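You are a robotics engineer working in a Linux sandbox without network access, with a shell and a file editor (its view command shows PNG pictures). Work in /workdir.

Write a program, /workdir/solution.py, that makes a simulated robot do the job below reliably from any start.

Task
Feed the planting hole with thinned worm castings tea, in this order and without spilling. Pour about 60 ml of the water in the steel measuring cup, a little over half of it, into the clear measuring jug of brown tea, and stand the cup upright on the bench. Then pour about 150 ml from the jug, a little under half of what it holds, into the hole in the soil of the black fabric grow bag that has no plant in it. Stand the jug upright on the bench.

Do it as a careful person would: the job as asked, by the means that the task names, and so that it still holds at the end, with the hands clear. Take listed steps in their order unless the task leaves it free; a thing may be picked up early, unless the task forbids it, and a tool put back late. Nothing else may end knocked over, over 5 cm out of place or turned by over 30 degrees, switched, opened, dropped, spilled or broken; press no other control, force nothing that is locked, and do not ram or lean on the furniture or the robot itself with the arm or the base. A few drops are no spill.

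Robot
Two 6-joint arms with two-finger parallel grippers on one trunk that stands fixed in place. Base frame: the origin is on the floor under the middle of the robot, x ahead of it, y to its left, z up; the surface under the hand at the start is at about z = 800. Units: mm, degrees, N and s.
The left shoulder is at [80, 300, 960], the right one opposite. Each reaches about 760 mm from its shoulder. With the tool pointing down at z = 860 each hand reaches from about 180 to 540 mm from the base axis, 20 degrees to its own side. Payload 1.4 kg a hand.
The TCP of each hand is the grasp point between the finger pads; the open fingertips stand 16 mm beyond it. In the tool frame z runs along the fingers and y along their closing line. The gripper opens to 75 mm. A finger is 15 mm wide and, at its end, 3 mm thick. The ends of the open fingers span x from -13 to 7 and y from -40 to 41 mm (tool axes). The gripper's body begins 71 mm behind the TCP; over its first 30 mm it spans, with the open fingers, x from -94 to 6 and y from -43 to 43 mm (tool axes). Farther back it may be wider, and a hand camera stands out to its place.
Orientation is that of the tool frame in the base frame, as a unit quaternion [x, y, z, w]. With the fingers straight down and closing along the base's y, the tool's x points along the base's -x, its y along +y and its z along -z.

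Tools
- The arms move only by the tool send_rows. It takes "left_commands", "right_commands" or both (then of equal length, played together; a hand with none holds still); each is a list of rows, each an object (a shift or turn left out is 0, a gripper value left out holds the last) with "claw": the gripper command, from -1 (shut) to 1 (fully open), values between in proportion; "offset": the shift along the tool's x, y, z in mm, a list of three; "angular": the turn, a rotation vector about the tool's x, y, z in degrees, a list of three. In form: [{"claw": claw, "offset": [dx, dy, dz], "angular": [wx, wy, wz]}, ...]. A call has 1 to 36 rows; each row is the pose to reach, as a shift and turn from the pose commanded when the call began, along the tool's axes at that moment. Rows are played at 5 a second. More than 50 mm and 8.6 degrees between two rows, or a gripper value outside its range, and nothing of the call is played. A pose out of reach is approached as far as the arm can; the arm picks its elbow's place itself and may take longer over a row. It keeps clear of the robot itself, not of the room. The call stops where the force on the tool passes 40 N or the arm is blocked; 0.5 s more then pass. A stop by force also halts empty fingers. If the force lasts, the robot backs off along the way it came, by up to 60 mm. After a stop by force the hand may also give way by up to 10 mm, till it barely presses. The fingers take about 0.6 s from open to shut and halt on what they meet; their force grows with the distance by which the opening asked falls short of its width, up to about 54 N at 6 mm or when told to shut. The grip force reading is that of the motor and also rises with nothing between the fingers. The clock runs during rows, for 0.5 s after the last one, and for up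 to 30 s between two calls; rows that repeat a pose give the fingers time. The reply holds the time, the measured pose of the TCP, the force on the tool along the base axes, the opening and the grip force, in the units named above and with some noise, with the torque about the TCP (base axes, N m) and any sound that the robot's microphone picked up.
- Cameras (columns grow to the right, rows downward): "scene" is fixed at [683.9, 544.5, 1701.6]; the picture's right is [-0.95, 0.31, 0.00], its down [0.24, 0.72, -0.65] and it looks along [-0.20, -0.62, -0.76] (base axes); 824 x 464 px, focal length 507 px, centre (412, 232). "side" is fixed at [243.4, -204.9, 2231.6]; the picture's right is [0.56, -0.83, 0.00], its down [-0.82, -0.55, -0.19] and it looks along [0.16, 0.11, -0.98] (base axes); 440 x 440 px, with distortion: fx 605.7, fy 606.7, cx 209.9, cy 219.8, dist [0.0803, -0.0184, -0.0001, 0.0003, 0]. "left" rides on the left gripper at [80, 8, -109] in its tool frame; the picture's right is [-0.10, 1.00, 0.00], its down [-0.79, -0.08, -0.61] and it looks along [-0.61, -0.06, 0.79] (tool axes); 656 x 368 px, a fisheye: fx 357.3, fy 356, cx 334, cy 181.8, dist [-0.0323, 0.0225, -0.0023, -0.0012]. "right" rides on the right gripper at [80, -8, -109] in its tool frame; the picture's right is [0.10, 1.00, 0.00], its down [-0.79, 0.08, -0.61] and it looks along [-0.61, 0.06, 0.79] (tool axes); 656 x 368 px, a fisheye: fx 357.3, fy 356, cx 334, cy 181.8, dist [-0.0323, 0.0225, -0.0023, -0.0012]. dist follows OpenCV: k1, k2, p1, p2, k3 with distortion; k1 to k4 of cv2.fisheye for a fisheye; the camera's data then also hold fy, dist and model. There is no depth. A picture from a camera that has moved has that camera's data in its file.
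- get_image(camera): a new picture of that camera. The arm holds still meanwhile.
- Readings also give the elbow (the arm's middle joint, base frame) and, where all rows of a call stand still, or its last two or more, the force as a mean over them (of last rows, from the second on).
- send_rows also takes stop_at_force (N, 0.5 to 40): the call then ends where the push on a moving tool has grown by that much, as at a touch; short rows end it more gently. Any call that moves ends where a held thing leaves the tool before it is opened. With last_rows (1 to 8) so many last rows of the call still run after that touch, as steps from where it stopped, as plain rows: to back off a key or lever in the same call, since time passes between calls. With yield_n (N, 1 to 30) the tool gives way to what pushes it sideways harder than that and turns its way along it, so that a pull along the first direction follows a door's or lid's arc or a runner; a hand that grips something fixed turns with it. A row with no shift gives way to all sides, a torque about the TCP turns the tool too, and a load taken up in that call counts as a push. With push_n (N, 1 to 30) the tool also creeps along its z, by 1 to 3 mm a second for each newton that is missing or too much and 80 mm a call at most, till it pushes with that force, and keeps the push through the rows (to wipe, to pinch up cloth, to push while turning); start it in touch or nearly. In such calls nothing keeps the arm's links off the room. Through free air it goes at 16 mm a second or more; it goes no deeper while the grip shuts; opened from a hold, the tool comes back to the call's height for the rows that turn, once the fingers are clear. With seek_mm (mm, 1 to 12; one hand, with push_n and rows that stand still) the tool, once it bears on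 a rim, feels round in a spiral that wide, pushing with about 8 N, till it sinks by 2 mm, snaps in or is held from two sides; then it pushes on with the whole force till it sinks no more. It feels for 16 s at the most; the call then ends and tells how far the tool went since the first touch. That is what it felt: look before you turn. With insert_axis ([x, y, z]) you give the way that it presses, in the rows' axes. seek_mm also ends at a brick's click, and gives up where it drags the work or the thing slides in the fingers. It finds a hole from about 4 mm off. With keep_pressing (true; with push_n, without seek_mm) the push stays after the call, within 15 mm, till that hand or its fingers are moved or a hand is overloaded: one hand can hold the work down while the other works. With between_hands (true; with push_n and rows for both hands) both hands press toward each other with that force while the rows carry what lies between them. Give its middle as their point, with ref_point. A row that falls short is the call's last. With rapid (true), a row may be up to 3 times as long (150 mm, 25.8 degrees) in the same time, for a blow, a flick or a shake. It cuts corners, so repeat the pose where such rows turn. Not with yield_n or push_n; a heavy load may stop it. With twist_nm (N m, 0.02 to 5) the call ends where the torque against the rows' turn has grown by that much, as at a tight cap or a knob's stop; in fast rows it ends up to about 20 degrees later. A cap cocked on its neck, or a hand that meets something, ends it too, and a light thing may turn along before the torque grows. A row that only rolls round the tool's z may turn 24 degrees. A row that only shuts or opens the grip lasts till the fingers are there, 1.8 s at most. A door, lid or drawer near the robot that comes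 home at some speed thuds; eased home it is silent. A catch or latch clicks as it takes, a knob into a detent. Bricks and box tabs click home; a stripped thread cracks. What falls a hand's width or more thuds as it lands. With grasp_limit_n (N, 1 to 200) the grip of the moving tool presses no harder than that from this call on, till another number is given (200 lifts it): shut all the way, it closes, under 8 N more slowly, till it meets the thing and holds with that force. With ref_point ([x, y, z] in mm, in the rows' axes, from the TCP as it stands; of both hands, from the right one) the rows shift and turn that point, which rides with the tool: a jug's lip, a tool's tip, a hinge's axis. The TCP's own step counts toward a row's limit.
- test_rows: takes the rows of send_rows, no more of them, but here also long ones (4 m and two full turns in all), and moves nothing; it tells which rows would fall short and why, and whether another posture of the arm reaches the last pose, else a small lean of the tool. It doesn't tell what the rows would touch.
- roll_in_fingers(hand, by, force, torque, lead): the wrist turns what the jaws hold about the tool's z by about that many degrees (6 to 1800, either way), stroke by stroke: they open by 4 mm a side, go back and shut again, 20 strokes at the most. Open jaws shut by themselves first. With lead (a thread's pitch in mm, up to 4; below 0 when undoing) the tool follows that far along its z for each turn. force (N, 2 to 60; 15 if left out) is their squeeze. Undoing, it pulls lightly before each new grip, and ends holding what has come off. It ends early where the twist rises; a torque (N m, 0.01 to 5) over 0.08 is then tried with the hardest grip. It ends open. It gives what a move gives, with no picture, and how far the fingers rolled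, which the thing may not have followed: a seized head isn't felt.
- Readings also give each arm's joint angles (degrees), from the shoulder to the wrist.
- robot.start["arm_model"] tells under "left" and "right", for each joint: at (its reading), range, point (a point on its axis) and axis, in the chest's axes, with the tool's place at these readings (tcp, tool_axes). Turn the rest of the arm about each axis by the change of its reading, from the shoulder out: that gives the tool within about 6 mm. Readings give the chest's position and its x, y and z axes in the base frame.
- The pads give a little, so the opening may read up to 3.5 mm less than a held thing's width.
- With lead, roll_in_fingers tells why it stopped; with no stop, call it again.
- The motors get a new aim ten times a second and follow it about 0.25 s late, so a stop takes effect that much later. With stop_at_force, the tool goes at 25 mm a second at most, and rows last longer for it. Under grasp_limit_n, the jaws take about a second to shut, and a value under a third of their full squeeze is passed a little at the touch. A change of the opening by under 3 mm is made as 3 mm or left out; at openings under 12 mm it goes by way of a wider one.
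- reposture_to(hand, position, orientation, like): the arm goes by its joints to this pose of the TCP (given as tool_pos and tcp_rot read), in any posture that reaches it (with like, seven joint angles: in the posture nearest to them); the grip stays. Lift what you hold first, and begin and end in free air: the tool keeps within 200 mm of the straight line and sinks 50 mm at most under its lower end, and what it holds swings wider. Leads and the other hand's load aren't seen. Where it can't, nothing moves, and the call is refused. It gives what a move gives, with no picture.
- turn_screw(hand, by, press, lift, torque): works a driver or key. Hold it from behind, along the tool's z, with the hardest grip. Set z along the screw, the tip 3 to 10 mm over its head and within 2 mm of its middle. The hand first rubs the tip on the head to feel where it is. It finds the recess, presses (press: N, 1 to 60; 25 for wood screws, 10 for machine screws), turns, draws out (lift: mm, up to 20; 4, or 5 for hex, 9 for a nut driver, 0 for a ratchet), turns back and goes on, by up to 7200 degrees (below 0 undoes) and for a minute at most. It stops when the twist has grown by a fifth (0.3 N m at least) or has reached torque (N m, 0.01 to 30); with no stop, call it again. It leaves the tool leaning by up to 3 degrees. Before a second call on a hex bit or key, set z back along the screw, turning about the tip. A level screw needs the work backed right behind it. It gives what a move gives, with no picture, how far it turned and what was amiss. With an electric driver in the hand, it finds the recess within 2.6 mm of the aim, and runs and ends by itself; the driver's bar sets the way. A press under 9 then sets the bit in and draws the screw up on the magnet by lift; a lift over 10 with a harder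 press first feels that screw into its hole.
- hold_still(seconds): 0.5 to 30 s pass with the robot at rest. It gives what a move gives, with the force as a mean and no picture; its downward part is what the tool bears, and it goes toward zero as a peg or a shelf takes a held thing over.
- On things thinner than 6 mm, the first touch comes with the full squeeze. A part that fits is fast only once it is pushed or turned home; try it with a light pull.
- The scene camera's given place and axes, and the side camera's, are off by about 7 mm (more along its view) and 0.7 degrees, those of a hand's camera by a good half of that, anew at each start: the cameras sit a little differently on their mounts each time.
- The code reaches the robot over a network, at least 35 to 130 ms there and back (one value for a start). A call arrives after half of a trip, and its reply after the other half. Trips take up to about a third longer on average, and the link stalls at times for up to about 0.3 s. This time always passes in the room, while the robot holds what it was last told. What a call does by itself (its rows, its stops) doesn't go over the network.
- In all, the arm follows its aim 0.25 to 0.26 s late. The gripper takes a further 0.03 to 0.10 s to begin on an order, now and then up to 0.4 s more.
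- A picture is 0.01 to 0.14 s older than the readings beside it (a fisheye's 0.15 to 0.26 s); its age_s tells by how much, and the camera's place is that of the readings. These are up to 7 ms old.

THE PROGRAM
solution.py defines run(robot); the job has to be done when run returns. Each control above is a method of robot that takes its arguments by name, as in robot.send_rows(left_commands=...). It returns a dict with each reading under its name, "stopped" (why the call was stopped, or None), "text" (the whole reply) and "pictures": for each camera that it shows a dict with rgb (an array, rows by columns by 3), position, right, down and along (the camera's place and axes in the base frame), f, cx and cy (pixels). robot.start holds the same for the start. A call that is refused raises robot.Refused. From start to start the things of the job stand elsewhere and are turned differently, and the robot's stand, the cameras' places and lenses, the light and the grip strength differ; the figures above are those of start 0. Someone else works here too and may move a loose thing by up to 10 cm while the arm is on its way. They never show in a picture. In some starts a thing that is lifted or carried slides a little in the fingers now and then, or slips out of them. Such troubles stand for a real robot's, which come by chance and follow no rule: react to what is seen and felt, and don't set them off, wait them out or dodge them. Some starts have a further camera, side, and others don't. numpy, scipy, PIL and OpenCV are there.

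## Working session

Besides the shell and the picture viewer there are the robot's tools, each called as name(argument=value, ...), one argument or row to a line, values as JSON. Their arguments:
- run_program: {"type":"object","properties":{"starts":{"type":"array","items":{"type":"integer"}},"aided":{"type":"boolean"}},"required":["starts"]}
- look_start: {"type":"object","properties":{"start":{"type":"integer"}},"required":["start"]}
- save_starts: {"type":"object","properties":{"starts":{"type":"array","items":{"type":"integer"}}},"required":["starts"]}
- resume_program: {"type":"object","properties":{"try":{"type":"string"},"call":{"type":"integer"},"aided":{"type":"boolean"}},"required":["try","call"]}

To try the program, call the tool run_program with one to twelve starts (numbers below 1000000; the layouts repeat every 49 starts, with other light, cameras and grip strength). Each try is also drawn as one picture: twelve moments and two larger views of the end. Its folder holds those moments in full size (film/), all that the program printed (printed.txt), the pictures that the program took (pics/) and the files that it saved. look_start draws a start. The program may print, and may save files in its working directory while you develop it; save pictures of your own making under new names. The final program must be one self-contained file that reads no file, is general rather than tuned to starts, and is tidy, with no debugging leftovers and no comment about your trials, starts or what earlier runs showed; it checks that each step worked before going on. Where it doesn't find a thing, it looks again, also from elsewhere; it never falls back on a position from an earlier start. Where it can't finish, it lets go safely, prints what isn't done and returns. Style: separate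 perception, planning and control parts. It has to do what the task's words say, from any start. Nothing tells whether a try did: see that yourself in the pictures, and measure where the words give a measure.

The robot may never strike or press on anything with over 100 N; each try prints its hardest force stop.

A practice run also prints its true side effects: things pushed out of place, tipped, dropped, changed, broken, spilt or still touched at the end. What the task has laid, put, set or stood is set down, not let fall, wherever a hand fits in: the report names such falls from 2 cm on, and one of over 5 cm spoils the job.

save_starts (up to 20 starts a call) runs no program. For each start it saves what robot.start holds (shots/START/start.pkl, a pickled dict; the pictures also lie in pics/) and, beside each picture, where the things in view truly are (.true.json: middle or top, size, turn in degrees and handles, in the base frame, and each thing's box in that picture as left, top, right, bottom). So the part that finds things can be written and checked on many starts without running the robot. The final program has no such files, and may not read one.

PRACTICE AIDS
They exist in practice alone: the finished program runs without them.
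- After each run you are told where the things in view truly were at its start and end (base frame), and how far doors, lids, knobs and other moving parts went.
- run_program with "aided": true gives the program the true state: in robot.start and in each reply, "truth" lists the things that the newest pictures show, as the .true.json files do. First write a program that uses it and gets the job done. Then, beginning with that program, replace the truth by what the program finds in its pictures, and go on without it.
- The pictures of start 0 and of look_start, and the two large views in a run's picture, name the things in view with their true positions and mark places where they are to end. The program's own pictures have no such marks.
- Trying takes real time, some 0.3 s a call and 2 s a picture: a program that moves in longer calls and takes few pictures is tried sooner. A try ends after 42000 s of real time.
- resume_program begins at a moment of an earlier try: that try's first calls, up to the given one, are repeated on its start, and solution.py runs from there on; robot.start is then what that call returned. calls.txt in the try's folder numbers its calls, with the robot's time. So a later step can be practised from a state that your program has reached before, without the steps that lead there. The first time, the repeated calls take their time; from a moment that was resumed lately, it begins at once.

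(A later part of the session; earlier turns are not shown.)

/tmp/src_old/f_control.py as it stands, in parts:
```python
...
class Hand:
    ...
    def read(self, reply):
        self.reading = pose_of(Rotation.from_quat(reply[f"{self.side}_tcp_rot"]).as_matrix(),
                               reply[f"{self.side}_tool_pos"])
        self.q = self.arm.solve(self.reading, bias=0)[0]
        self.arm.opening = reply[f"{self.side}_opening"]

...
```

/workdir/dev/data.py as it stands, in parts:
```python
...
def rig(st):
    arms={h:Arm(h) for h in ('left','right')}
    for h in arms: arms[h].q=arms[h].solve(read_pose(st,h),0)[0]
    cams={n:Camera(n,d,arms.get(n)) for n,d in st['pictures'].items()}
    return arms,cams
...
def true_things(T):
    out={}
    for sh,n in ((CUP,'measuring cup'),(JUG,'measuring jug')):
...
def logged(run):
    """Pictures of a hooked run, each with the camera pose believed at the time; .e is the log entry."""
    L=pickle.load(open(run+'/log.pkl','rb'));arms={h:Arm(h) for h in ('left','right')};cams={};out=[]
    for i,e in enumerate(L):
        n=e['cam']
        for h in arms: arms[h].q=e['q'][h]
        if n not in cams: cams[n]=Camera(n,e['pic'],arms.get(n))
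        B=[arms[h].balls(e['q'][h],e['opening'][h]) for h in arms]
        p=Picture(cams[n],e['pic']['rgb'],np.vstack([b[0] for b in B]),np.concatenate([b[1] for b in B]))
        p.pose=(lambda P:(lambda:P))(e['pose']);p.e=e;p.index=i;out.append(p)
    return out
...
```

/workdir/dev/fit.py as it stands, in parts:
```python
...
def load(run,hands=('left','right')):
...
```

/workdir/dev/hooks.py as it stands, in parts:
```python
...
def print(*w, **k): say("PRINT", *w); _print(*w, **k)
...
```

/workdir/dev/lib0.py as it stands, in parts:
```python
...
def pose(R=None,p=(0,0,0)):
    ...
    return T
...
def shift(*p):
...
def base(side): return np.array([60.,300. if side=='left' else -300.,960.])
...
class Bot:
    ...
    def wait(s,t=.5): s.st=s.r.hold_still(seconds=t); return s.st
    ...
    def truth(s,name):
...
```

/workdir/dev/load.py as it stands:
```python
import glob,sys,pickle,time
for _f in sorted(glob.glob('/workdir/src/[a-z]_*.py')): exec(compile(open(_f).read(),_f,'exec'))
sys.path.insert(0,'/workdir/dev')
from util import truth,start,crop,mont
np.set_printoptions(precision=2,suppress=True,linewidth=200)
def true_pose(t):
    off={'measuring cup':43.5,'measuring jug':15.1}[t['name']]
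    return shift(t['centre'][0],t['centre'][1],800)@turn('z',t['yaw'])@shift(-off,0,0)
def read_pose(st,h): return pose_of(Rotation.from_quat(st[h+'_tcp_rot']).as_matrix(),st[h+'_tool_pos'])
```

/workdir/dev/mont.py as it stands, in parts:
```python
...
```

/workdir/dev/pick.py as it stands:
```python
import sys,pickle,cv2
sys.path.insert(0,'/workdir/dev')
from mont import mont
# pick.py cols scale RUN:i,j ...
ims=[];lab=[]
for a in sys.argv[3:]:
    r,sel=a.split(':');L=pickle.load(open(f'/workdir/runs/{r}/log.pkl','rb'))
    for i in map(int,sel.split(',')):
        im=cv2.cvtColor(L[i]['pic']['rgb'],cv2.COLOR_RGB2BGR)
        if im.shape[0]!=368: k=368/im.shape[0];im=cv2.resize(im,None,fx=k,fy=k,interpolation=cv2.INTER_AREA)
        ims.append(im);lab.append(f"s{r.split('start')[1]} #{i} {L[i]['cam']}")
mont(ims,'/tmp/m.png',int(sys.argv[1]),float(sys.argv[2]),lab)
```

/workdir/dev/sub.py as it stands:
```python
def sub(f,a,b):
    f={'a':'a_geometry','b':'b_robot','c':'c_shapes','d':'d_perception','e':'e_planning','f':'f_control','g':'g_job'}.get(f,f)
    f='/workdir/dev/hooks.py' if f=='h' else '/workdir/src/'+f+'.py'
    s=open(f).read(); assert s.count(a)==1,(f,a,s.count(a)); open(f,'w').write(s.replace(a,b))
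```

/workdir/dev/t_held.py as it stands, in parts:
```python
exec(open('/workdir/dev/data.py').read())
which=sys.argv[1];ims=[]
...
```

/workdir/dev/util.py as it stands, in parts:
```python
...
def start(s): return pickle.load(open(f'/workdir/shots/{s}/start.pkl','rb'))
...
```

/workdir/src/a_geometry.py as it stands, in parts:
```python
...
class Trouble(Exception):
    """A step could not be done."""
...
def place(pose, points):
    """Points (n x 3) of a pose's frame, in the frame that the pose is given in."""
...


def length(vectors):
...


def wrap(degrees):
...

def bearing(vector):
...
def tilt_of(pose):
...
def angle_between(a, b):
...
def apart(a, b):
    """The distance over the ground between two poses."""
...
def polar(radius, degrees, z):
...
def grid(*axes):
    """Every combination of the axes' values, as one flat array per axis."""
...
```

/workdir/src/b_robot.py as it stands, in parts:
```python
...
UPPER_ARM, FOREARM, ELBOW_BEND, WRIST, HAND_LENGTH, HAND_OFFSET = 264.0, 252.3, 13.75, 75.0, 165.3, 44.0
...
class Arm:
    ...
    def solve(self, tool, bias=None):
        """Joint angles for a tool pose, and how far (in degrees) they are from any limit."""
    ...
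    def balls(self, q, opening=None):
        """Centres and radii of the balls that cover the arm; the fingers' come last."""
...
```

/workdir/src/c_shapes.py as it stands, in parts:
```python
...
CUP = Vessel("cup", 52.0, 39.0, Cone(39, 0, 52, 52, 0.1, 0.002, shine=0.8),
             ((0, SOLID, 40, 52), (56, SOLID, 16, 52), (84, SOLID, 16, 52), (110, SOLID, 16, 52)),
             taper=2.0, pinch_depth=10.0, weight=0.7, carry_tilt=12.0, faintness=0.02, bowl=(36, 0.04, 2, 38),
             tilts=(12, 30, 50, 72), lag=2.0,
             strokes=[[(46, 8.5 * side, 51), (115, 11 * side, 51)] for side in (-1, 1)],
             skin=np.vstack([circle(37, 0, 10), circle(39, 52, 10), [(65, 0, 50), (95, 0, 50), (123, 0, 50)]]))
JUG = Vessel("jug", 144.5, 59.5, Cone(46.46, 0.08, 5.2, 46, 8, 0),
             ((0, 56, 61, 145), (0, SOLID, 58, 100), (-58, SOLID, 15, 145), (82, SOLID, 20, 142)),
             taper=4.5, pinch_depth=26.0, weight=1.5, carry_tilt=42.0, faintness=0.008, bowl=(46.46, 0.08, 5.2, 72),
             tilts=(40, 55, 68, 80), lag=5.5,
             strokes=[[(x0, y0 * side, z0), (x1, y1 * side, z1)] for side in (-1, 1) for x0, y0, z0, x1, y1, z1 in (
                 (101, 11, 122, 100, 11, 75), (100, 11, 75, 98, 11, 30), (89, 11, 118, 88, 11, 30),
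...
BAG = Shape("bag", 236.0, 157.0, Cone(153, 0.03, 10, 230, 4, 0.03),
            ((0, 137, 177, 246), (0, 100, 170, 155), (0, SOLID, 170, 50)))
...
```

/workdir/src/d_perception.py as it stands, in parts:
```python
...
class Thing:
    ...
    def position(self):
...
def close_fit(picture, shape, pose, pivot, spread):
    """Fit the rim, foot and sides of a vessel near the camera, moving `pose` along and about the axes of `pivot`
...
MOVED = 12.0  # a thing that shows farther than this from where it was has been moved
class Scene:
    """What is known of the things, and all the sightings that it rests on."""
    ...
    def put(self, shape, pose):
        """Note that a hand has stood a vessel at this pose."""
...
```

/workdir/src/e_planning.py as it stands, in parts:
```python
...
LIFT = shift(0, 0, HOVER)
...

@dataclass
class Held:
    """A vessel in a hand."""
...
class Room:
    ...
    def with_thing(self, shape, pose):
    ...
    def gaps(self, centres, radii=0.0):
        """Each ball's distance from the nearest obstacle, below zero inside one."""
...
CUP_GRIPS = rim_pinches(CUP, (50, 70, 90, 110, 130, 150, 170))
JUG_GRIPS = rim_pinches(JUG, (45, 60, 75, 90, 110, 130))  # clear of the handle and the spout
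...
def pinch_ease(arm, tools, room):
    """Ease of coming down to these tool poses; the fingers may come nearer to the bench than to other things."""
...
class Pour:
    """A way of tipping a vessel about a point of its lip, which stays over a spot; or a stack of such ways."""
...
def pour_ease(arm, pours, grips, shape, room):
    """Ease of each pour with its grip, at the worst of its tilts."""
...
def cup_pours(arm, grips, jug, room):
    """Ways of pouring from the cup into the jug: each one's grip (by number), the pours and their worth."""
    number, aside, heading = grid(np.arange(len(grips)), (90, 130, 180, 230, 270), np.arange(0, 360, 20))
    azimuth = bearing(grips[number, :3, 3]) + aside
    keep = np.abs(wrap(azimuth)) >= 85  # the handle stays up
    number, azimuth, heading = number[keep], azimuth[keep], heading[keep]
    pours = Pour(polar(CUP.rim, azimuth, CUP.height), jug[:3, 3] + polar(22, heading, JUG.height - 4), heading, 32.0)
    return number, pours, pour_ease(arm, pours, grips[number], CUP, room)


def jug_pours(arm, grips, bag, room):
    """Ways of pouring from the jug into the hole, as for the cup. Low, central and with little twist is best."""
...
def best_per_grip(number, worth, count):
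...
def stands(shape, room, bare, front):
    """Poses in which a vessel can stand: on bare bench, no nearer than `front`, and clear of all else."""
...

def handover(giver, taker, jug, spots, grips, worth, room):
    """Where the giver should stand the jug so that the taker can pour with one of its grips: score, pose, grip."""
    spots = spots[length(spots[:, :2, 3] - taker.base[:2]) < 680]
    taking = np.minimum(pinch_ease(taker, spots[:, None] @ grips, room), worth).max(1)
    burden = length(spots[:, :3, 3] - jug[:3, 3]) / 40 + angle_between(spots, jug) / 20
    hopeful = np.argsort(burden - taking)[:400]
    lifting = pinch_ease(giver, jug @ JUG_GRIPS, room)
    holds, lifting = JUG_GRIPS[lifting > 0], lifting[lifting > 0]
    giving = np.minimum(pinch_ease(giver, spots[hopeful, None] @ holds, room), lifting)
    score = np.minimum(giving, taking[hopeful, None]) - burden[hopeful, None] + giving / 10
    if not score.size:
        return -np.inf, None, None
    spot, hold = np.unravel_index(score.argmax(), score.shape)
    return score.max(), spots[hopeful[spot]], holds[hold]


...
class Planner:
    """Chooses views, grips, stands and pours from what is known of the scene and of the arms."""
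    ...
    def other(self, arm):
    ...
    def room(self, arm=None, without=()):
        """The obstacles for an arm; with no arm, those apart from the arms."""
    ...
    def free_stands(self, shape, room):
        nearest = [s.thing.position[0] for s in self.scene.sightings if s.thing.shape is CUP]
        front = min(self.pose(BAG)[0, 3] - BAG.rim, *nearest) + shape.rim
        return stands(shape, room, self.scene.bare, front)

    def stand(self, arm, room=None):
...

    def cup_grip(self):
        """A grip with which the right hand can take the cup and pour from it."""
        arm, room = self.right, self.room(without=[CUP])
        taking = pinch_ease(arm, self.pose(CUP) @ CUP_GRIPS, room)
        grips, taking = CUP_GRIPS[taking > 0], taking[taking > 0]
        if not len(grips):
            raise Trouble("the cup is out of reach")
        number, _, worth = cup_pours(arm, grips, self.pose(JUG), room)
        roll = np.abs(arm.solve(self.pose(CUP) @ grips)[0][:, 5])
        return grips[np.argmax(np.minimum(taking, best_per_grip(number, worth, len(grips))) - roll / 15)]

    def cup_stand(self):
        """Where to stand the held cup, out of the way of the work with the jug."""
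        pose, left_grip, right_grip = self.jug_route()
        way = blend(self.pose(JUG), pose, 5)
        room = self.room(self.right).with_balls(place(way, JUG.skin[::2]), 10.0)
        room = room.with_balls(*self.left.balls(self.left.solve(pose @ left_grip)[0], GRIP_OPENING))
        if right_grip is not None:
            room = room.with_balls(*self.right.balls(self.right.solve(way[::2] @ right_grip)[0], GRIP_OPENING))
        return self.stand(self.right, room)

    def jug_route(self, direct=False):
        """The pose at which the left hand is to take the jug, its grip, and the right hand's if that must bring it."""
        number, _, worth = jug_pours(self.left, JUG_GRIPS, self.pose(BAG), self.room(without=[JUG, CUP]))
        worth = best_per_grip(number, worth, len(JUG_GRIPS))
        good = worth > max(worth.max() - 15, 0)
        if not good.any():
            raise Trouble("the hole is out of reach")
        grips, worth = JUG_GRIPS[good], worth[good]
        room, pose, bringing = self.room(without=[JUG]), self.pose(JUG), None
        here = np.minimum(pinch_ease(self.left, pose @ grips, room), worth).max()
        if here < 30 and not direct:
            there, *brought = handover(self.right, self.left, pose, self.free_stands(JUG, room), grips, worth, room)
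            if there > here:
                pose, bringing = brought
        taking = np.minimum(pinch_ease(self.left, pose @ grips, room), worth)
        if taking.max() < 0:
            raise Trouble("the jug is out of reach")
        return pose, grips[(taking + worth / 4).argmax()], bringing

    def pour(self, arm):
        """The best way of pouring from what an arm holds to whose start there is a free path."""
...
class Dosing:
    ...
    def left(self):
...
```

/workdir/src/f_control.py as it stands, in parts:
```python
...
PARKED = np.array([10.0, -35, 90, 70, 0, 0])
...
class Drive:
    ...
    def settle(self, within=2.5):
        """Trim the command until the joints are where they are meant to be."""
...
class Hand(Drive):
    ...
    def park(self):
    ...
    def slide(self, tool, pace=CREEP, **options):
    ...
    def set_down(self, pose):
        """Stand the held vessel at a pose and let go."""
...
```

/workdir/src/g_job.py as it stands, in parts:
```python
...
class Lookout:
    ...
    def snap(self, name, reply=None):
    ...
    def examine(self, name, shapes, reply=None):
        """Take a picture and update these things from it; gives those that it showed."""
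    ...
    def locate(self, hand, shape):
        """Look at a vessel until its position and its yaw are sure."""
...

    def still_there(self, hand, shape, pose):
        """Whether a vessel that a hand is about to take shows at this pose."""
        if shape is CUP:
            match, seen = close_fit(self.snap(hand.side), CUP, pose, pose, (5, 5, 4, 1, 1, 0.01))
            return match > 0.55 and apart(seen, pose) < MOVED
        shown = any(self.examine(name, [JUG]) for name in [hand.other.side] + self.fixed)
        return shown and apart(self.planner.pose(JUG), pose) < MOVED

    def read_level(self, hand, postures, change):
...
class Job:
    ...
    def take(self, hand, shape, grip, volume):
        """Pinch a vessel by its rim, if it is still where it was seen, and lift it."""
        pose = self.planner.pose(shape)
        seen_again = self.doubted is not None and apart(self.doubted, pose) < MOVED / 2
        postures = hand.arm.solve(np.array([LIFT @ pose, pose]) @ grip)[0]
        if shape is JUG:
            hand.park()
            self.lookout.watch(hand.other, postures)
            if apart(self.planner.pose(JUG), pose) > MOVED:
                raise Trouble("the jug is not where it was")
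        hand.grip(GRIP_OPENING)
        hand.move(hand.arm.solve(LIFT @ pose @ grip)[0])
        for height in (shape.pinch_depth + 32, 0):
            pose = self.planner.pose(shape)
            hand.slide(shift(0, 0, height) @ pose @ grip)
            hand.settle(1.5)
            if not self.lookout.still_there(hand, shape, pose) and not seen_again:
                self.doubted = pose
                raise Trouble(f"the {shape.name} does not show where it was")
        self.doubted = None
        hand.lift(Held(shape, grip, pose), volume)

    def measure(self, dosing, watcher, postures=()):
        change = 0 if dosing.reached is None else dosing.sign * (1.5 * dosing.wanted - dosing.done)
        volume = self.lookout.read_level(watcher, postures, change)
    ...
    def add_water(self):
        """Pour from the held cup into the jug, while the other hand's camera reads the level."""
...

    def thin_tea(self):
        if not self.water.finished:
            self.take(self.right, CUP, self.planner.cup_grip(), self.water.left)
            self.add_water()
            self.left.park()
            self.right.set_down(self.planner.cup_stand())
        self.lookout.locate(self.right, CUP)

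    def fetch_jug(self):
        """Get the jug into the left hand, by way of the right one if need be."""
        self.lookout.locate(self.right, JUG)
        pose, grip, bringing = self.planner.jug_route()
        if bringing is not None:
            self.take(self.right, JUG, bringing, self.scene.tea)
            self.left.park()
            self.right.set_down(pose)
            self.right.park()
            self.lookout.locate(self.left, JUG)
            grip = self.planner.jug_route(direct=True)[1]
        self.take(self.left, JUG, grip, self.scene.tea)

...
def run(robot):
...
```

View /tmp/m.png

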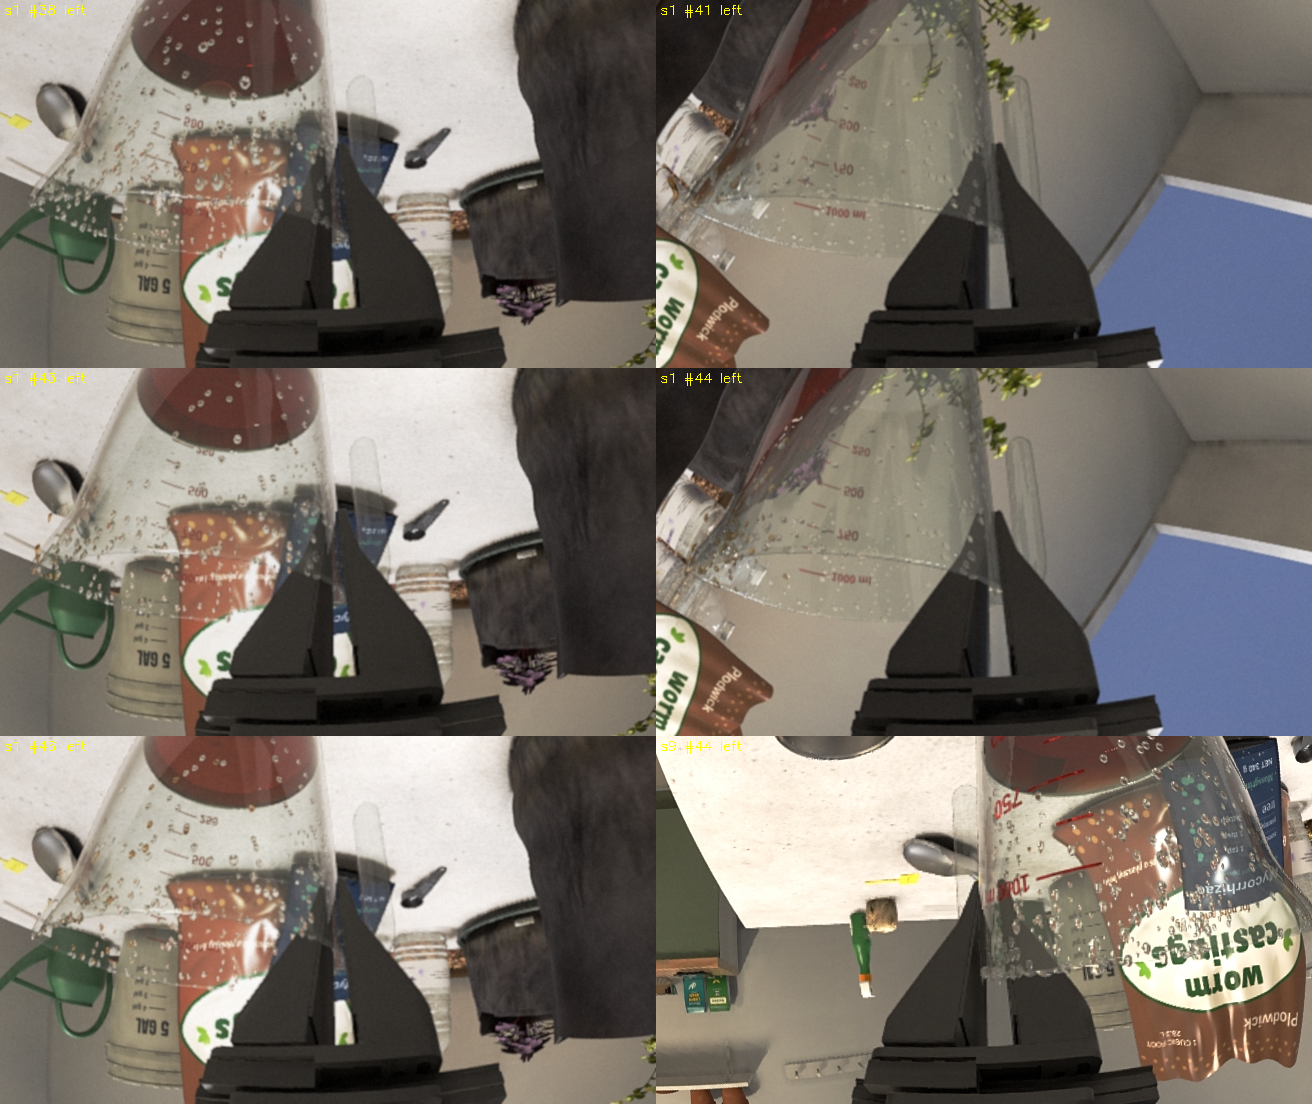

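```bash
cd /workdir
cat > /tmp/ed.py <<'E'
import sys; sys.path.insert(0,'/workdir/dev')
from sub import sub
sub('h','''pic=dict(reply["pictures"][name]),''','''pic=dict(reply["pictures"][name], rgb=cv2.imencode(".jpg", reply["pictures"][name]["rgb"][..., ::-1], [cv2.IMWRITE_JPEG_QUALITY, 97, cv2.IMWRITE_JPEG_SAMPLING_FACTOR, cv2.IMWRITE_JPEG_SAMPLING_FACTOR_444])[1]),''')
sub('e','''    score = np.array(2.5 * leeway)
''','''    reach = (UPPER_ARM + FOREARM) * (1 - np.cos(np.radians(q[..., 2] + arm.bias[2] - ELBOW_BEND) / 2))
    score = np.minimum(2.5 * leeway, 1.5 * reach)
''')
sub('e',"from the obstacles and its joints' limits","from obstacles, joint limits and full stretch")
E
python3 /tmp/ed.py
cat > dev/logs.py <<'E'
import pickle,cv2
def read_log(run):
    L=pickle.load(open((run if run.startswith('/') else '/workdir/runs/'+run)+'/log.pkl','rb'))
    for e in L:
        if e['pic']['rgb'].ndim<3: e['pic']['rgb']=cv2.imdecode(e['pic']['rgb'],1)[...,::-1].copy()
    return L
E
sed -i "s#L=pickle.load(open(f'/workdir/runs/{r}/log.pkl','rb'))#L=read_log(r)#; s#^from mont import mont#from mont import mont\nfrom logs import read_log#" dev/pick.py
sed -i "s#    L=pickle.load(open(run+'/log.pkl','rb'));arms={h#    from logs import read_log;L=read_log(run);arms={h#" dev/data.py
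grep -n "log.pkl" dev/*.py | cut -c1-100
cat > dev/t_plan.py <<'E'
exec(open('/workdir/dev/data.py').read())
from types import SimpleNamespace as NS
for s in map(int,sys.argv[1:]):
    st=start(s);arms,cams=rig(st);sc=Scene();T=truth(s)
    sc.things=true_things(T)
    if len(sc.things)<3: print(s,'missing truth');continue
    bx=sc.things[BAG].position[0];by=sc.things[BAG].position[1]
    sc.bare=lambda p:(p[...,0]>bx-250)&(p[...,0]<bx+170)&(p[...,1]>by-680)
    sc.sightings=[NS(thing=sc.things[CUP])]
    L,R=arms['left'],arms['right'];P=Planner(sc,L,R)
    for a in (L,R): a.q=PARKED*[-a.sign,1,1,1,1,1]
    out=[s]
    try:
        g=P.cup_grip();c=P.pose(CUP);out+=['cup az %.0f lean %.0f ease %.0f'%(bearing(g[:3,3]),180-tilt_of(g),pinch_ease(R,(c@g)[None],P.room(without=[CUP]))[0])]
        R.q=R.solve(LIFT@c@g)[0];R.held=Held(CUP,g,c);out+=['roll %.0f'%R.q[5]]
        P.pour(R);out+=['pour %.0f'%cup_pours(R,g[None],P.pose(JUG),P.room())[2].max()]
        c2=P.cup_stand();R.held=None;sc.put(CUP,c2);R.q=PARKED*[-1,1,1,1,1,1]
        j=P.pose(JUG);pose,g,b=P.jug_route();room=P.room(without=[JUG])
        if b is not None: out+=['| bring %.0f %.0f d %.0f'%(*pinch_ease(R,np.array([j,pose])@b,room),apart(j,pose))]
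        out+=['| left az %.0f lean %.0f ease %.0f q3 %.0f'%(bearing(g[:3,3]),180-tilt_of(g),pinch_ease(L,(pose@g)[None],room)[0],L.solve(pose@g)[0][2])]
        L.q=L.solve(LIFT@pose@g)[0];L.held=Held(JUG,g,pose);p=P.pour(L)
        out+=['worth %.0f'%jug_pours(L,g[None],P.pose(BAG),P.room())[2].max(),'head',p.heading,(p.spot-P.pose(BAG)[:3,3]).round()]
    except Trouble as t: out+=[t]
    print(*out,flush=True)
E
export OMP_NUM_THREADS=1; (python3 dev/t_plan.py $(seq 0 2 48) > /tmp/p0.txt 2>&1 & python3 dev/t_plan.py $(seq 1 2 47) > /tmp/p1.txt 2>&1; wait); sort -n /tmp/p0.txt /tmp/p1.txt
```

```text
dev/data.py:13:    s=int(run.split('start')[1]);arms,cams=rig(start(s%49));L=pickle.load(open(run+'/
dev/fit.py:32:    L=pickle.load(open(run+'/log.pkl','rb'));s=int(run.split('start')[1]);T=truth(s);v
dev/hooks.py:127:        open("trace.txt", "w").write("\n".join(OUT)); pickle.dump(LOG, open("log.pk
dev/lib0.py:110:    def save(s): pickle.dump(s.log,open('log.pkl','wb'))
dev/logs.py:3:    L=pickle.load(open((run if run.startswith('/') else '/workdir/runs/'+run)+'/log.pk
dev/show.py:4:L=pickle.load(open(sys.argv[1]+'/log.pkl','rb'))
dev/zoom.py:5:L=pickle.load(open(sys.argv[1]+'/log.pkl','rb'));cx,cy,h,rot,sc=map(float,sys.argv[2:7
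0 cup az -131 lean 45 ease 50 roll -90 pour 24 | bring 41 50 d 193 | left az -37 lean 45 ease 19 q3 57 worth 17 head 90 [-29.  -8. 265.]
1 cup az -132 lean 25 ease 50 roll -3 pour 41 | bring 50 50 d 118 | left az 37 lean 45 ease 38 q3 65 worth 33 head 240 [  8.  13. 265.]
2 cup az -51 lean 45 ease 50 roll 10 pour 40 | bring 50 50 d 166 | left az 37 lean 45 ease 35 q3 64 worth 18 head 240 [-22.  20. 265.]
3 cup az -49 lean 45 ease 50 roll 12 pour 17 | bring 50 50 d 90 | left az -37 lean 45 ease 34 q3 70 worth 33 head 105 [  4. -14. 265.]
4 cup az 49 lean 45 ease 42 roll -37 pour 40 | bring 50 50 d 111 | left az 37 lean 45 ease 43 q3 66 worth 33 head 240 [  8.  13. 265.]
5 cup az -88 lean 35 ease 47 roll -22 pour 41 | bring 50 50 d 53 | left az -37 lean 45 ease 50 q3 68 worth 33 head 135 [ 11. -11. 265.]
6 cup az -49 lean 45 ease 50 roll -68 pour 33 | bring 50 50 d 131 | left az -37 lean 45 ease 42 q3 66 worth 33 head 105 [  4. -14. 265.]
7 cup az 49 lean 45 ease 50 roll 23 pour 41 | bring 50 50 d 90 | left az -37 lean 45 ease 50 q3 71 worth 33 head 120 [  8. -13. 265.]
8 cup az 49 lean 45 ease 50 roll -53 pour 41 | bring 50 50 d 17 | left az -37 lean 45 ease 39 q3 64 worth 33 head 135 [ 11. -11. 265.]
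9 cup az 51 lean 45 ease 50 roll -39 pour 24 | bring 45 50 d 68 | left az -37 lean 45 ease 44 q3 66 worth 33 head 135 [ 11. -11. 265.]
10 cup az -49 lean 45 ease 50 roll -62 pour 41 | bring 50 50 d 90 | left az 40 lean 35 ease 40 q3 66 worth 38 head 240 [  8.  13. 265.]
11 cup az -49 lean 45 ease 34 roll -104 pour 29 | bring 46 50 d 176 | left az 37 lean 45 ease 18 q3 57 worth 6 head 240 [  8.  13. 235.]
12 cup az -49 lean 45 ease 50 roll 9 pour 41 | bring 50 50 d 145 | left az 37 lean 45 ease 32 q3 68 worth 33 head 240 [  8.  13. 265.]
13 cup az 49 lean 45 ease 50 roll -50 pour 41 | bring 50 50 d 50 | left az -37 lean 45 ease 36 q3 63 worth 33 head 135 [ 11. -11. 265.]
14 cup az 51 lean 45 ease 50 roll -42 pour 41 | bring 50 50 d 99 | left az 37 lean 45 ease 36 q3 64 worth 33 head 240 [  8.  13. 265.]
15 cup az -88 lean 35 ease 50 roll -8 pour 40 | bring 50 50 d 15 | left az -37 lean 45 ease 36 q3 63 worth 33 head 135 [ 11. -11. 265.]
16 cup az -69 lean 15 ease 50 roll -4 no way to pour from the cup
17 cup az 49 lean 45 ease 50 roll -27 pour 32 | bring 50 50 d 118 | left az 37 lean 45 ease 13 q3 56 worth 27 head 240 [-21.  23. 265.]
18 cup az -51 lean 45 ease 38 roll 99 pour 41 | bring 50 50 d 123 | left az 37 lean 45 ease 44 q3 70 worth 33 head 225 [ 11.  11. 265.]
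19 cup az -72 lean 25 ease 50 roll -10 pour 41 | bring 50 50 d 31 | left az 37 lean 45 ease 34 q3 63 worth 33 head 240 [  8.  13. 265.]
20 cup az 49 lean 45 ease 50 roll -21 pour 41 | bring 50 50 d 135 | left az -37 lean 45 ease 36 q3 63 worth 33 head 120 [  8. -13. 265.]
21 cup az -48 lean 35 ease 32 roll 29 pour 25 | bring 50 50 d 159 | left az -40 lean 35 ease 50 q3 86 worth 40 head 105 [  4. -14. 265.]
22 cup az -71 lean 45 ease 46 roll -17 pour 42 | bring 50 50 d 162 | left az 37 lean 45 ease 41 q3 65 worth 33 head 210 [ 13.   8. 265.]
23 cup az -88 lean 35 ease 50 roll 0 pour 39 | bring 50 50 d 146 | left az 37 lean 45 ease 43 q3 67 worth 33 head 255 [  4.  14. 265.]
24 cup az 51 lean 45 ease 50 roll -59 pour 21 | bring 50 50 d 123 | left az -37 lean 45 ease 34 q3 72 worth 27 head 105 [-26. -10. 265.]
25 cup az 72 lean 35 ease 41 roll -16 pour 42 | bring 50 50 d 205 | left az -37 lean 45 ease 34 q3 67 worth 33 head 90 [  0. -15. 265.]
26 cup az 49 lean 45 ease 50 roll -14 pour 41 | bring 50 50 d 104 | left az -37 lean 45 ease 40 q3 65 worth 33 head 135 [ 11. -11. 265.]
27 cup az -49 lean 45 ease 50 roll 17 pour 39 | bring 50 50 d 69 | left az -37 lean 45 ease 46 q3 67 worth 33 head 105 [  4. -14. 265.]
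28 cup az 49 lean 45 ease 50 roll 2 pour 41 | bring 50 50 d 74 | left az -37 lean 45 ease 35 q3 63 worth 33 head 135 [ 11. -11. 265.]
29 cup az -52 lean 25 ease 38 roll -7 pour 18 | bring 50 50 d 89 | left az -37 lean 45 ease 38 q3 65 worth 33 head 90 [  0. -15. 265.]
30 cup az -49 lean 45 ease 50 roll -52 pour 41 | bring 50 50 d 68 | left az 37 lean 45 ease 41 q3 79 worth 33 head 255 [  4.  14. 265.]
31 cup az 49 lean 45 ease 44 roll -42 pour 41 | bring 50 50 d 66 | left az 37 lean 45 ease 36 q3 63 worth 33 head 225 [ 11.  11. 265.]
32 cup az -132 lean 25 ease 46 roll -8 pour 41 | bring 50 50 d 29 | left az 37 lean 45 ease 35 q3 65 worth 33 head 225 [ 11.  11. 265.]
33 cup az -52 lean 25 ease 50 roll 53 pour 42 | bring 50 50 d 153 | left az -37 lean 45 ease 38 q3 64 worth 33 head 135 [ 11. -11. 265.]
34 cup az 49 lean 45 ease 50 roll -42 pour 41 | bring 50 50 d 120 | left az -37 lean 45 ease 50 q3 71 worth 33 head 120 [  8. -13. 265.]
35 cup az -51 lean 45 ease 50 roll 52 pour 41 | bring 50 50 d 150 | left az -37 lean 45 ease 34 q3 63 worth 27 head 105 [-24.  -4. 265.]
36 cup az 49 lean 45 ease 50 roll -56 pour 41 | bring 50 50 d 39 | left az 37 lean 45 ease 36 q3 66 worth 33 head 225 [ 11.  11. 265.]
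37 cup az -51 lean 45 ease 50 roll 97 pour 24 | bring 35 41 d 184 | left az 37 lean 45 ease 6 q3 51 worth 18 head 240 [-22.  20. 265.]
38 cup az 49 lean 45 ease 50 roll -25 pour 41 | bring 50 50 d 87 | left az -37 lean 45 ease 38 q3 65 worth 33 head 90 [  0. -15. 265.]
39 cup az 49 lean 45 ease 50 roll -27 pour 41 | bring 50 50 d 86 | left az -37 lean 45 ease 42 q3 66 worth 33 head 105 [  4. -14. 265.]
40 cup az 52 lean 25 ease 48 roll -14 pour 41 | bring 50 50 d 141 | left az 37 lean 45 ease 49 q3 69 worth 33 head 240 [  8.  13. 265.]
41 cup az -52 lean 25 ease 50 roll 47 pour 42 | bring 50 50 d 155 | left az 37 lean 45 ease 38 q3 65 worth 33 head 240 [  8.  13. 265.]
42 cup az 171 lean 45 ease 37 roll 77 no way to pour from the cup
43 cup az 49 lean 45 ease 50 roll -26 pour 41 | bring 50 50 d 15 | left az 37 lean 45 ease 35 q3 64 worth 33 head 225 [ 11.  11. 265.]
44 cup az 49 lean 45 ease 50 roll -3 pour 36 | bring 44 50 d 135 | left az 37 lean 45 ease 33 q3 69 worth 33 head 240 [  8.  13. 265.]
45 cup az 92 lean 25 ease 50 roll -20 pour 41 | bring 50 50 d 103 | left az 37 lean 45 ease 47 q3 68 worth 33 head 240 [  8.  13. 265.]
46 cup az -52 lean 35 ease 49 roll 98 pour 34 | bring 50 50 d 150 | left az -37 lean 45 ease 41 q3 72 worth 33 head 90 [  0. -15. 265.]
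47 cup az -88 lean 35 ease 50 roll 9 pour 39 | bring 50 50 d 72 | left az -37 lean 45 ease 50 q3 69 worth 33 head 150 [ 13.  -8. 265.]
48 cup az -171 lean 45 ease 15 roll -58 no way to pour from the cup
```

```bash
cd /workdir && cat > dev/t_plan2.py <<'E'
exec(open('/workdir/dev/data.py').read())
from types import SimpleNamespace as NS
for s in map(int,sys.argv[1:]):
    st=start(s);arms,cams=rig(st);sc=Scene();T=truth(s)
    sc.things=true_things(T)
    L,R=arms['left'],arms['right'];P=Planner(sc,L,R)
    out=[s,[(*sc.things[x].position[:2].round().astype(int).tolist(),int(sc.things[x].yaw)) for x in (BAG,JUG,CUP)]]
    room=P.room(without=[CUP]);taking=pinch_ease(R,P.pose(CUP)@CUP_GRIPS,room)
    n,_,w=cup_pours(R,CUP_GRIPS,P.pose(JUG),room);w=best_per_grip(n,w,len(CUP_GRIPS));k=np.minimum(taking,w).argmax()
    out+=['cup take %.0f pour %.0f both %.0f roll %.0f'%(taking.max(),w.max(),np.minimum(taking,w).max(),R.solve(P.pose(CUP)@CUP_GRIPS[k])[0][5])]
    n,_,w=jug_pours(R,JUG_GRIPS,P.pose(BAG),P.room(without=[JUG,CUP]));w=best_per_grip(n,w,len(JUG_GRIPS))
    taking=pinch_ease(R,P.pose(JUG)@JUG_GRIPS,P.room(without=[JUG,CUP]))
    out+=['| right jug worth %.0f both %.0f'%(w.max(),np.minimum(taking,w).max())]
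    print(*out,flush=True)
E
export OMP_NUM_THREADS=1; python3 dev/t_plan2.py 16 42 48 3 29 24 0 2 11 17 37
```

```text
16 [(600, 221, 0), (653, -140, 81), (477, -148, -171)] cup take 50 pour 24 both -28 roll -103 | right jug worth -223 both -223
42 [(600, 221, 0), (658, -112, -81), (475, -196, -134)] cup take 50 pour 12 both -9 roll 102 | right jug worth -223 both -225
48 [(600, 221, 0), (655, -61, -170), (436, -80, 164)] cup take 50 pour -2 both -2 roll -84 | right jug worth -223 both -225
3 [(550, 221, 0), (589, -44, -163), (411, -118, 159)] cup take 50 pour 17 both 17 roll 12 | right jug worth -223 both -225
29 [(500, 221, 0), (541, -115, -163), (251, -138, -2)] cup take 50 pour 42 both 18 roll -7 | right jug worth -223 both -225
24 [(600, 221, 0), (609, -92, 133), (427, -155, 119)] cup take 50 pour 21 both 21 roll -90 | right jug worth -223 both -223
0 [(600, 171, 0), (653, -211, -83), (448, -276, 121)] cup take 50 pour 24 both 24 roll -91 | right jug worth -223 both -223
2 [(600, 171, 0), (588, -230, 96), (374, -115, -25)] cup take 50 pour 42 both 42 roll 89 | right jug worth -223 both -223
11 [(600, 121, 0), (624, -184, 72), (389, -143, -109)] cup take 50 pour 29 both 29 roll -104 | right jug worth -223 both -223
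17 [(550, 121, 0), (571, -181, 42), (393, -231, -106)] cup take 50 pour 42 both 34 roll 87 | right jug worth -13 both -13
37 [(600, 171, 0), (663, -240, 81), (499, -178, -108)] cup take 50 pour 24 both 24 roll 97 | right jug worth -223 both -223
```

```bash
cd /workdir && cat > /tmp/t.py <<'E'
exec(open('/workdir/dev/data.py').read())
print(sorted(set((round(float(bearing(g[:3,3]))),round(180-tilt_of(g))) for g in CUP_GRIPS if 180-tilt_of(g)>50)))
for s in map(int,sys.argv[1:]):
    st=start(s);arms,cams=rig(st);sc=Scene();sc.things=true_things(truth(s))
    L,R=arms['left'],arms['right'];P=Planner(sc,L,R)
    room=P.room(without=[CUP]);taking=pinch_ease(R,P.pose(CUP)@CUP_GRIPS,room);grips=CUP_GRIPS;jug=P.pose(JUG)
    number, aside, heading = grid(np.flatnonzero(taking>10), np.arange(60,301,15), np.arange(0, 360, 10))
    azimuth = bearing(grips[number, :3, 3]) + aside
    keep = np.abs(wrap(azimuth)) >= 85
    number, azimuth, heading,aside = number[keep], azimuth[keep], heading[keep],aside[keep]
    pours = Pour(polar(CUP.rim, azimuth, CUP.height), jug[:3, 3] + polar(22, heading, JUG.height - 4), heading, 32.0)
    w=pour_ease(R,pours,grips[number],CUP,room);sc_=np.minimum(w,taking[number])
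    for k in np.argsort(-sc_)[:3]:
        q=R.solve(pours[k].pose(np.array(CUP.tilts))@grips[number[k]])[0]
        print(s,'%.0f'%sc_[k],'az %.0f lean %.0f'%(bearing(grips[number[k],:3,3]),180-tilt_of(grips[number[k]])),aside[k],heading[k],q[0].round(),q[-1].round(),room.gaps(*R.balls(q,0.)).min(-1).round())
E
OMP_NUM_THREADS=1 python3 /tmp/t.py 16 42 48 3
```

```text
[]
16 25 az 49 lean 45 225 140 [13. 46. 43. 38. 10. -1.] [ 24.  42. 103. -71.  30. -52.] [70. 56. 47. 27.]
16 25 az -49 lean 45 135 250 [ 17.  46.  43.  38. -10.   1.] [  6.  42. 103. -71. -30.  52.] [70. 56. 47. 27.]
16 24 az -49 lean 45 135 260 [ 15.  46.  42.  40. -19.  -7.] [  3.  46.  97. -71. -42.  56.] [70. 56. 47. 27.]
42 9 az 49 lean 45 225 140 [16. 53. 31. 44. 12.  1.] [ 27.  45.  98. -69.  33. -53.] [70. 56. 47. 27.]
42 8 az -49 lean 45 135 260 [ 18.  53.  30.  45. -17.  -5.] [  7.  47.  94. -69. -39.  55.] [70. 56. 47. 27.]
42 7 az -49 lean 45 135 250 [20. 54. 29. 44. -8.  3.] [ 10.  44. 100. -69. -27.  51.] [70. 56. 47. 27.]
48 -0 az 51 lean 45 105 240 [ 22.  56.  27.  42. -19. -12.] [ 16.  54.  95. -88. -27.  30.] [ 50.   2. -16. -35.]
48 -1 az 51 lean 45 60 190 [ 24.  54.  34.  37.  -8. -15.] [ 25.  56.  97. -85.  -4. -29.] [ 49.  -1. -11. -18.]
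48 -1 az -171 lean 45 285 210 [18. 56. 28. 38. -1.  5.] [ 17.  57.  95. -88.  -4.  17.] [ 50.   3. -11. -26.]
3 30 az -49 lean 45 165 300 [ 26.  42.  46.  46. -20.  -6.] [ 10.  46.  75. -20. -65.  56.] [31. 35. 47. 47.]
3 27 az 49 lean 45 210 150 [ 21.  42.  49.  38.  -2. -12.] [ 34.  33. 110. -58.  25. -58.] [71. 59. 50. 33.]
3 26 az -49 lean 45 165 290 [ 28.  42.  47.  43. -11.   3.] [ 11.  40.  86. -29. -54.  60.] [26. 31. 44. 46.]
```

```bash
cd /workdir && cat > /tmp/ed.py <<'E'
import sys; sys.path.insert(0,'/workdir/dev')
from sub import sub
sub('e','(90, 130, 180, 230, 270), np.arange(0, 360, 20))','np.linspace(90, 270, 9), np.arange(0, 360, 20))')
s=open('/workdir/src/e_planning.py').read()
a=s.index('def handover(');b=s.index('@dataclass\nclass Views')
s=s[:a]+'''def bring(arm, jug, spots, merit, room):
    """The best of the spots, given their merits, for an arm to bring the jug to: score, pose and grip."""
    burden = apart(spots, jug) / 40 + angle_between(spots, jug) / 20
    hopeful = np.argsort(burden - merit)[:400]
    lifting = pinch_ease(arm, jug @ JUG_GRIPS, room)
    grips, lifting = JUG_GRIPS[lifting > 0], lifting[lifting > 0]
    if not len(grips) or not len(spots):
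        return -np.inf, None, None
    giving = np.minimum(pinch_ease(arm, spots[hopeful, None] @ grips, room), lifting)
    score = np.minimum(giving, merit[hopeful, None]) - burden[hopeful, None] + giving / 10
    spot, grip = np.unravel_index(score.argmax(), score.shape)
    return score.max(), spots[hopeful[spot]], grips[grip]


'''+s[b:]
a=s.index('    def cup_grip(self):');b=s.index('    def cup_stand(self):')
s=s[:a]+'''    def cup_grip(self, jug):
        """The right hand's best grip to take the cup and pour into the jug at this pose: its score, and the grip."""
        arm, room = self.right, self.room(without=[CUP, JUG]).with_thing(JUG, jug)
        taking = pinch_ease(arm, self.pose(CUP) @ CUP_GRIPS, room)
        grips, taking = CUP_GRIPS[taking > 0], taking[taking > 0]
        if not len(grips):
            return -np.inf, None
        number, _, worth = cup_pours(arm, grips, jug, room)
        score = np.minimum(taking, best_per_grip(number, worth, len(grips)))
        best = np.argmax(score - np.abs(arm.solve(self.pose(CUP) @ grips)[0][:, 5]) / 15)
        return score[best], grips[best]

    def jug_for_cup(self):
        """If the jug stands badly for pouring into it, a better pose and the right hand's grip to bring it there."""
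        jug, room = self.pose(JUG), self.room(without=[JUG])
        here = self.cup_grip(jug)[0]
        if here > 15:
            return None
        spots = self.free_stands(JUG, room)
        spots = spots[(angle_between(spots, jug) <= 10) & (length(spots[:, :2, 3] - self.right.base[:2]) < 570)]
        spots = spots[np.argsort(apart(spots, jug))[:40:4]]
        merit = np.array([self.cup_grip(spot)[0] for spot in spots])
        there, pose, grip = bring(self.right, jug, spots, merit, room)
        return (pose, grip) if there > here else None

'''+s[b:]
open('/workdir/src/e_planning.py','w').write(s)
sub('e','''            there, *brought = handover(self.right, self.left, pose, self.free_stands(JUG, room), grips, worth, room)
''','''            spots = self.free_stands(JUG, room)
            spots = spots[length(spots[:, :2, 3] - self.left.base[:2]) < 680]
            merit = np.minimum(pinch_ease(self.left, spots[:, None] @ grips, room), worth).max(1)
            there, *brought = bring(self.right, pose, spots, merit, room)
''')
sub('e','''        nearest = [s.thing.position[0] for s in self.scene.sightings if s.thing.shape is CUP]
        front = min(self.pose(BAG)[0, 3] - BAG.rim, *nearest) + shape.rim
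        return stands(shape, room, self.scene.bare, front)
''','''        """The bench is known to reach as far forward as the things have stood."""
        cups = [s.thing.position[0] + shape.rim for s in self.scene.sightings if s.thing.shape is CUP]
        return stands(shape, room, self.scene.bare, min([self.pose(BAG)[0, 3] - BAG.rim + 10] + cups))
''')
sub('g','''    def thin_tea(self):
        if not self.water.finished:
            self.take(self.right, CUP, self.planner.cup_grip(), self.water.left)
            self.add_water()
''','''    def bring_jug(self, pose, grip):
        self.take(self.right, JUG, grip, self.scene.tea)
        self.left.park()
        self.right.set_down(pose)
        self.right.park()
        self.lookout.locate(self.left, JUG)

    def fetch_cup(self):
        better = self.planner.jug_for_cup()
        if better:
            self.bring_jug(*better)
            self.left.park()
            self.lookout.locate(self.right, CUP)
        score, grip = self.planner.cup_grip(self.planner.pose(JUG))
        if score < 0:
            raise Trouble("the cup cannot be brought to the jug")
        self.take(self.right, CUP, grip, self.water.left)

    def thin_tea(self):
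        if not self.water.finished:
            self.fetch_cup()
            self.add_water()
''')
sub('g','''            self.take(self.right, JUG, bringing, self.scene.tea)
            self.left.park()
            self.right.set_down(pose)
            self.right.park()
            self.lookout.locate(self.left, JUG)
''','''            self.bring_jug(pose, bringing)
''')
sub('g','''    def still_there(self, hand, shape, pose):
        """Whether a vessel that a hand is about to take shows at this pose."""
        if shape is CUP:
            match, seen = close_fit(self.snap(hand.side), CUP, pose, pose, (5, 5, 4, 1, 1, 0.01))
            return match > 0.55 and apart(seen, pose) < MOVED
        shown = any(self.examine(name, [JUG]) for name in [hand.other.side] + self.fixed)
        return shown and apart(self.planner.pose(JUG), pose) < MOVED
''','''    def confirm(self, hand, shape, pose):
        """Where a vessel that a hand is about to take shows, if that is near this pose; else None."""
        if shape is CUP:
            match, seen = close_fit(self.snap(hand.side), CUP, pose, pose, (6, 6, 3, 1, 1, 0.01))
            seen = shift(*(seen - pose)[:2, 3], 0) @ pose
            return seen if match > 0.42 + apart(seen, pose) / 100 else None
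        shown = any(self.examine(name, [JUG]) for name in [hand.other.side] + self.fixed)
        return self.planner.pose(JUG) if shown and apart(self.planner.pose(JUG), pose) < MOVED else None
''')
sub('g','''        for height in (shape.pinch_depth + 32, 0):
            pose = self.planner.pose(shape)
            hand.slide(shift(0, 0, height) @ pose @ grip)
            hand.settle(1.5)
            if not self.lookout.still_there(hand, shape, pose) and not seen_again:
                self.doubted = pose
                raise Trouble(f"the {shape.name} does not show where it was")
''','''        for height in (shape.pinch_depth + 32, 0):
            hand.slide(shift(0, 0, height) @ pose @ grip)
            hand.wait(0.5)
            seen = self.lookout.confirm(hand, shape, pose)
            if seen is not None:
                pose = seen
                hand.slide(shift(0, 0, height) @ pose @ grip)
            elif not seen_again:
                self.doubted = self.planner.pose(shape)
                raise Trouble(f"the {shape.name} does not show where it was")
            hand.settle(1.5)
''')
s=open('/workdir/dev/t_plan.py').read()
s=s.replace("        g=P.cup_grip();","        t=time.time();b=P.jug_for_cup()\n        if b: sc.put(JUG,b[0]);out+=['FIRST',b[0][:2,3].round(),'%.0fs'%(time.time()-t)]\n        g=P.cup_grip(P.pose(JUG))[1];")
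open('/workdir/dev/t_plan.py','w').write(s)
E
python3 /tmp/ed.py; export OMP_NUM_THREADS=1; python3 dev/t_plan.py 16 42 48 3 29 0 11 17 37 2
```

```text
16 cup az -49 lean 45 ease 50 roll -23 pour 24 | bring 32 50 d 148 | left az 37 lean 45 ease 28 q3 61 worth 27 head 240 [-22.  17. 265.]
42 FIRST [ 603. -150.] 0s cup az 49 lean 45 ease 48 roll 4 pour 42 | bring 50 50 d 127 | left az -37 lean 45 ease 40 q3 65 worth 27 head 105 [-26. -10. 265.]
48 cup az -151 lean 45 ease 10 roll -84 pour 2 the jug is out of reach
3 cup az -49 lean 45 ease 50 roll 12 pour 29 | bring 50 50 d 163 | left az -37 lean 45 ease 37 q3 88 worth 33 head 90 [  0. -15. 265.]
29 cup az -52 lean 25 ease 38 roll -7 pour 17 | bring 50 50 d 89 | left az -37 lean 45 ease 38 q3 65 worth 33 head 90 [  0. -15. 265.]
0 cup az -49 lean 45 ease 50 roll 25 pour 27 | bring 41 50 d 209 | left az -37 lean 45 ease 35 q3 63 worth 17 head 90 [-29.  -8. 265.]
11 cup az 49 lean 45 ease 50 roll -10 pour 31 | bring 46 50 d 176 | left az 37 lean 45 ease 18 q3 57 worth 6 head 240 [  8.  13. 235.]
17 cup az 49 lean 45 ease 50 roll -27 pour 42 | bring 50 50 d 168 | left az 37 lean 45 ease 36 q3 69 worth 27 head 240 [-21.  23. 265.]
37 cup az 49 lean 45 ease 34 roll -18 pour 27 | bring 44 49 d 242 | left az 37 lean 45 ease 42 q3 67 worth 18 head 240 [-22.  20. 265.]
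2 cup az -51 lean 45 ease 50 roll 10 pour 41 | bring 50 50 d 166 | left az 37 lean 45 ease 35 q3 64 worth 18 head 240 [-22.  20. 265.]
```

```bash
cd /workdir && cat > /tmp/t.py <<'E'
exec(open('/workdir/dev/data.py').read())
print(len(JUG_GRIPS),sorted(set((round(180-tilt_of(g))) for g in JUG_GRIPS)))
s=48
st=start(s);arms,cams=rig(st);sc=Scene();sc.things=true_things(truth(s))
L,R=arms['left'],arms['right'];P=Planner(sc,L,R)
room=P.room(without=[CUP,JUG]);j=P.pose(JUG);e=pinch_ease(R,j@JUG_GRIPS,room)
for k in np.argsort(-e)[:6]:
    g=JUG_GRIPS[k];q=R.solve(j@g)[0]
    print('%.0f'%e[k],'az %.0f lean %.0f'%(bearing(g[:3,3]),180-tilt_of(g)),q.round(),R.solve(LIFT@j@g)[0].round(),room.gaps(*R.balls(q,42.)).min().round())
s=11
st=start(s);arms,cams=rig(st);sc=Scene();sc.things=true_things(truth(s))
L,R=arms['left'],arms['right'];P=Planner(sc,L,R);room=P.room(without=[CUP,JUG])
n,p,w=jug_pours(L,JUG_GRIPS,P.pose(BAG),room)
for k in np.argsort(-w)[:6]:
    g=JUG_GRIPS[n[k]];X=p[k].pose(np.array(JUG.tilts));q=L.solve(X@g)[0]
    print('%.0f'%w[k],'az %.0f lean %.0f'%(bearing(g[:3,3]),180-tilt_of(g)),p[k].heading,(p[k].spot-P.pose(BAG)[:3,3]).round(),q[0].round(),q[-1].round(),room.gaps(*L.balls(q,0.)).min(-1).round(),room.gaps(place(X,JUG.skin)).min(-1).round())
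E
OMP_NUM_THREADS=1 python3 /tmp/t.py
```

```text
94 [16, 25, 35, 45]
-225 az -46 lean 16 [ 27.  70.  14.  80.  -3. -28.] [ 27.  65.  14.  86.  -3. -28.] 32.0
-225 az -48 lean 25 [ 26.  70.  14.  72.  -8. -28.] [ 26.  64.  14.  78.  -8. -28.] 19.0
-225 az -50 lean 35 [ 25.  70.  14.  63. -14. -28.] [ 25.  64.  14.  69. -14. -28.] 11.0
-225 az -53 lean 45 [ 23.  55.  46.  37. -19. -26.] [ 23.  65.  14.  60. -19. -26.] 15.0
-225 az -44 lean 16 [ 27.  71.  14. 106.  11. 154.] [ 27.  66.  14. 111.  11. 154.] 8.0
-225 az -42 lean 25 [ 28.  73.  14. 114.  15. 157.] [ 28.  68.  14. 119.  15. 157.] 21.0
6 az -37 lean 45 90 [  0. -15. 235.] [-21.  38.  34.  35.  34. -14.] [-11.  27.  96. -59.  41. -64.] [80. 57. 33.  7.] [ 9.  9. 11. 13.]
6 az 37 lean 45 240 [  8.  13. 235.] [-18.  38.  33.  38. -42.  11.] [-27.  30.  93. -63. -48.  70.] [80. 57. 33.  7.] [ 9.  9. 11. 13.]
6 az 37 lean 45 225 [ 11.  11. 235.] [-14.  39.  32.  34. -25.  17.] [-23.  25.  99. -56. -31.  59.] [80. 57. 33.  7.] [ 9.  9. 11. 13.]
5 az -37 lean 45 105 [  4. -14. 235.] [-24.  42.  27.  35.  17. -20.] [-15.  23. 100. -55.  23. -55.] [80. 57. 33.  7.] [ 9.  9. 11. 13.]
4 az -37 lean 45 90 [-28.  -6. 265.] [-21.  33.  35.  40.  34. -14.] [-10.  19. 101. -56.  42. -64.] [110.  87.  63.  37.] [38. 39. 41. 43.]
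3 az -37 lean 45 75 [ -4. -14. 235.] [-17.  41.  26.  46.  52.  -5.] [ -8.  35.  87. -69.  57. -79.] [80. 57. 33.  5.] [ 9.  9. 11. 13.]
```

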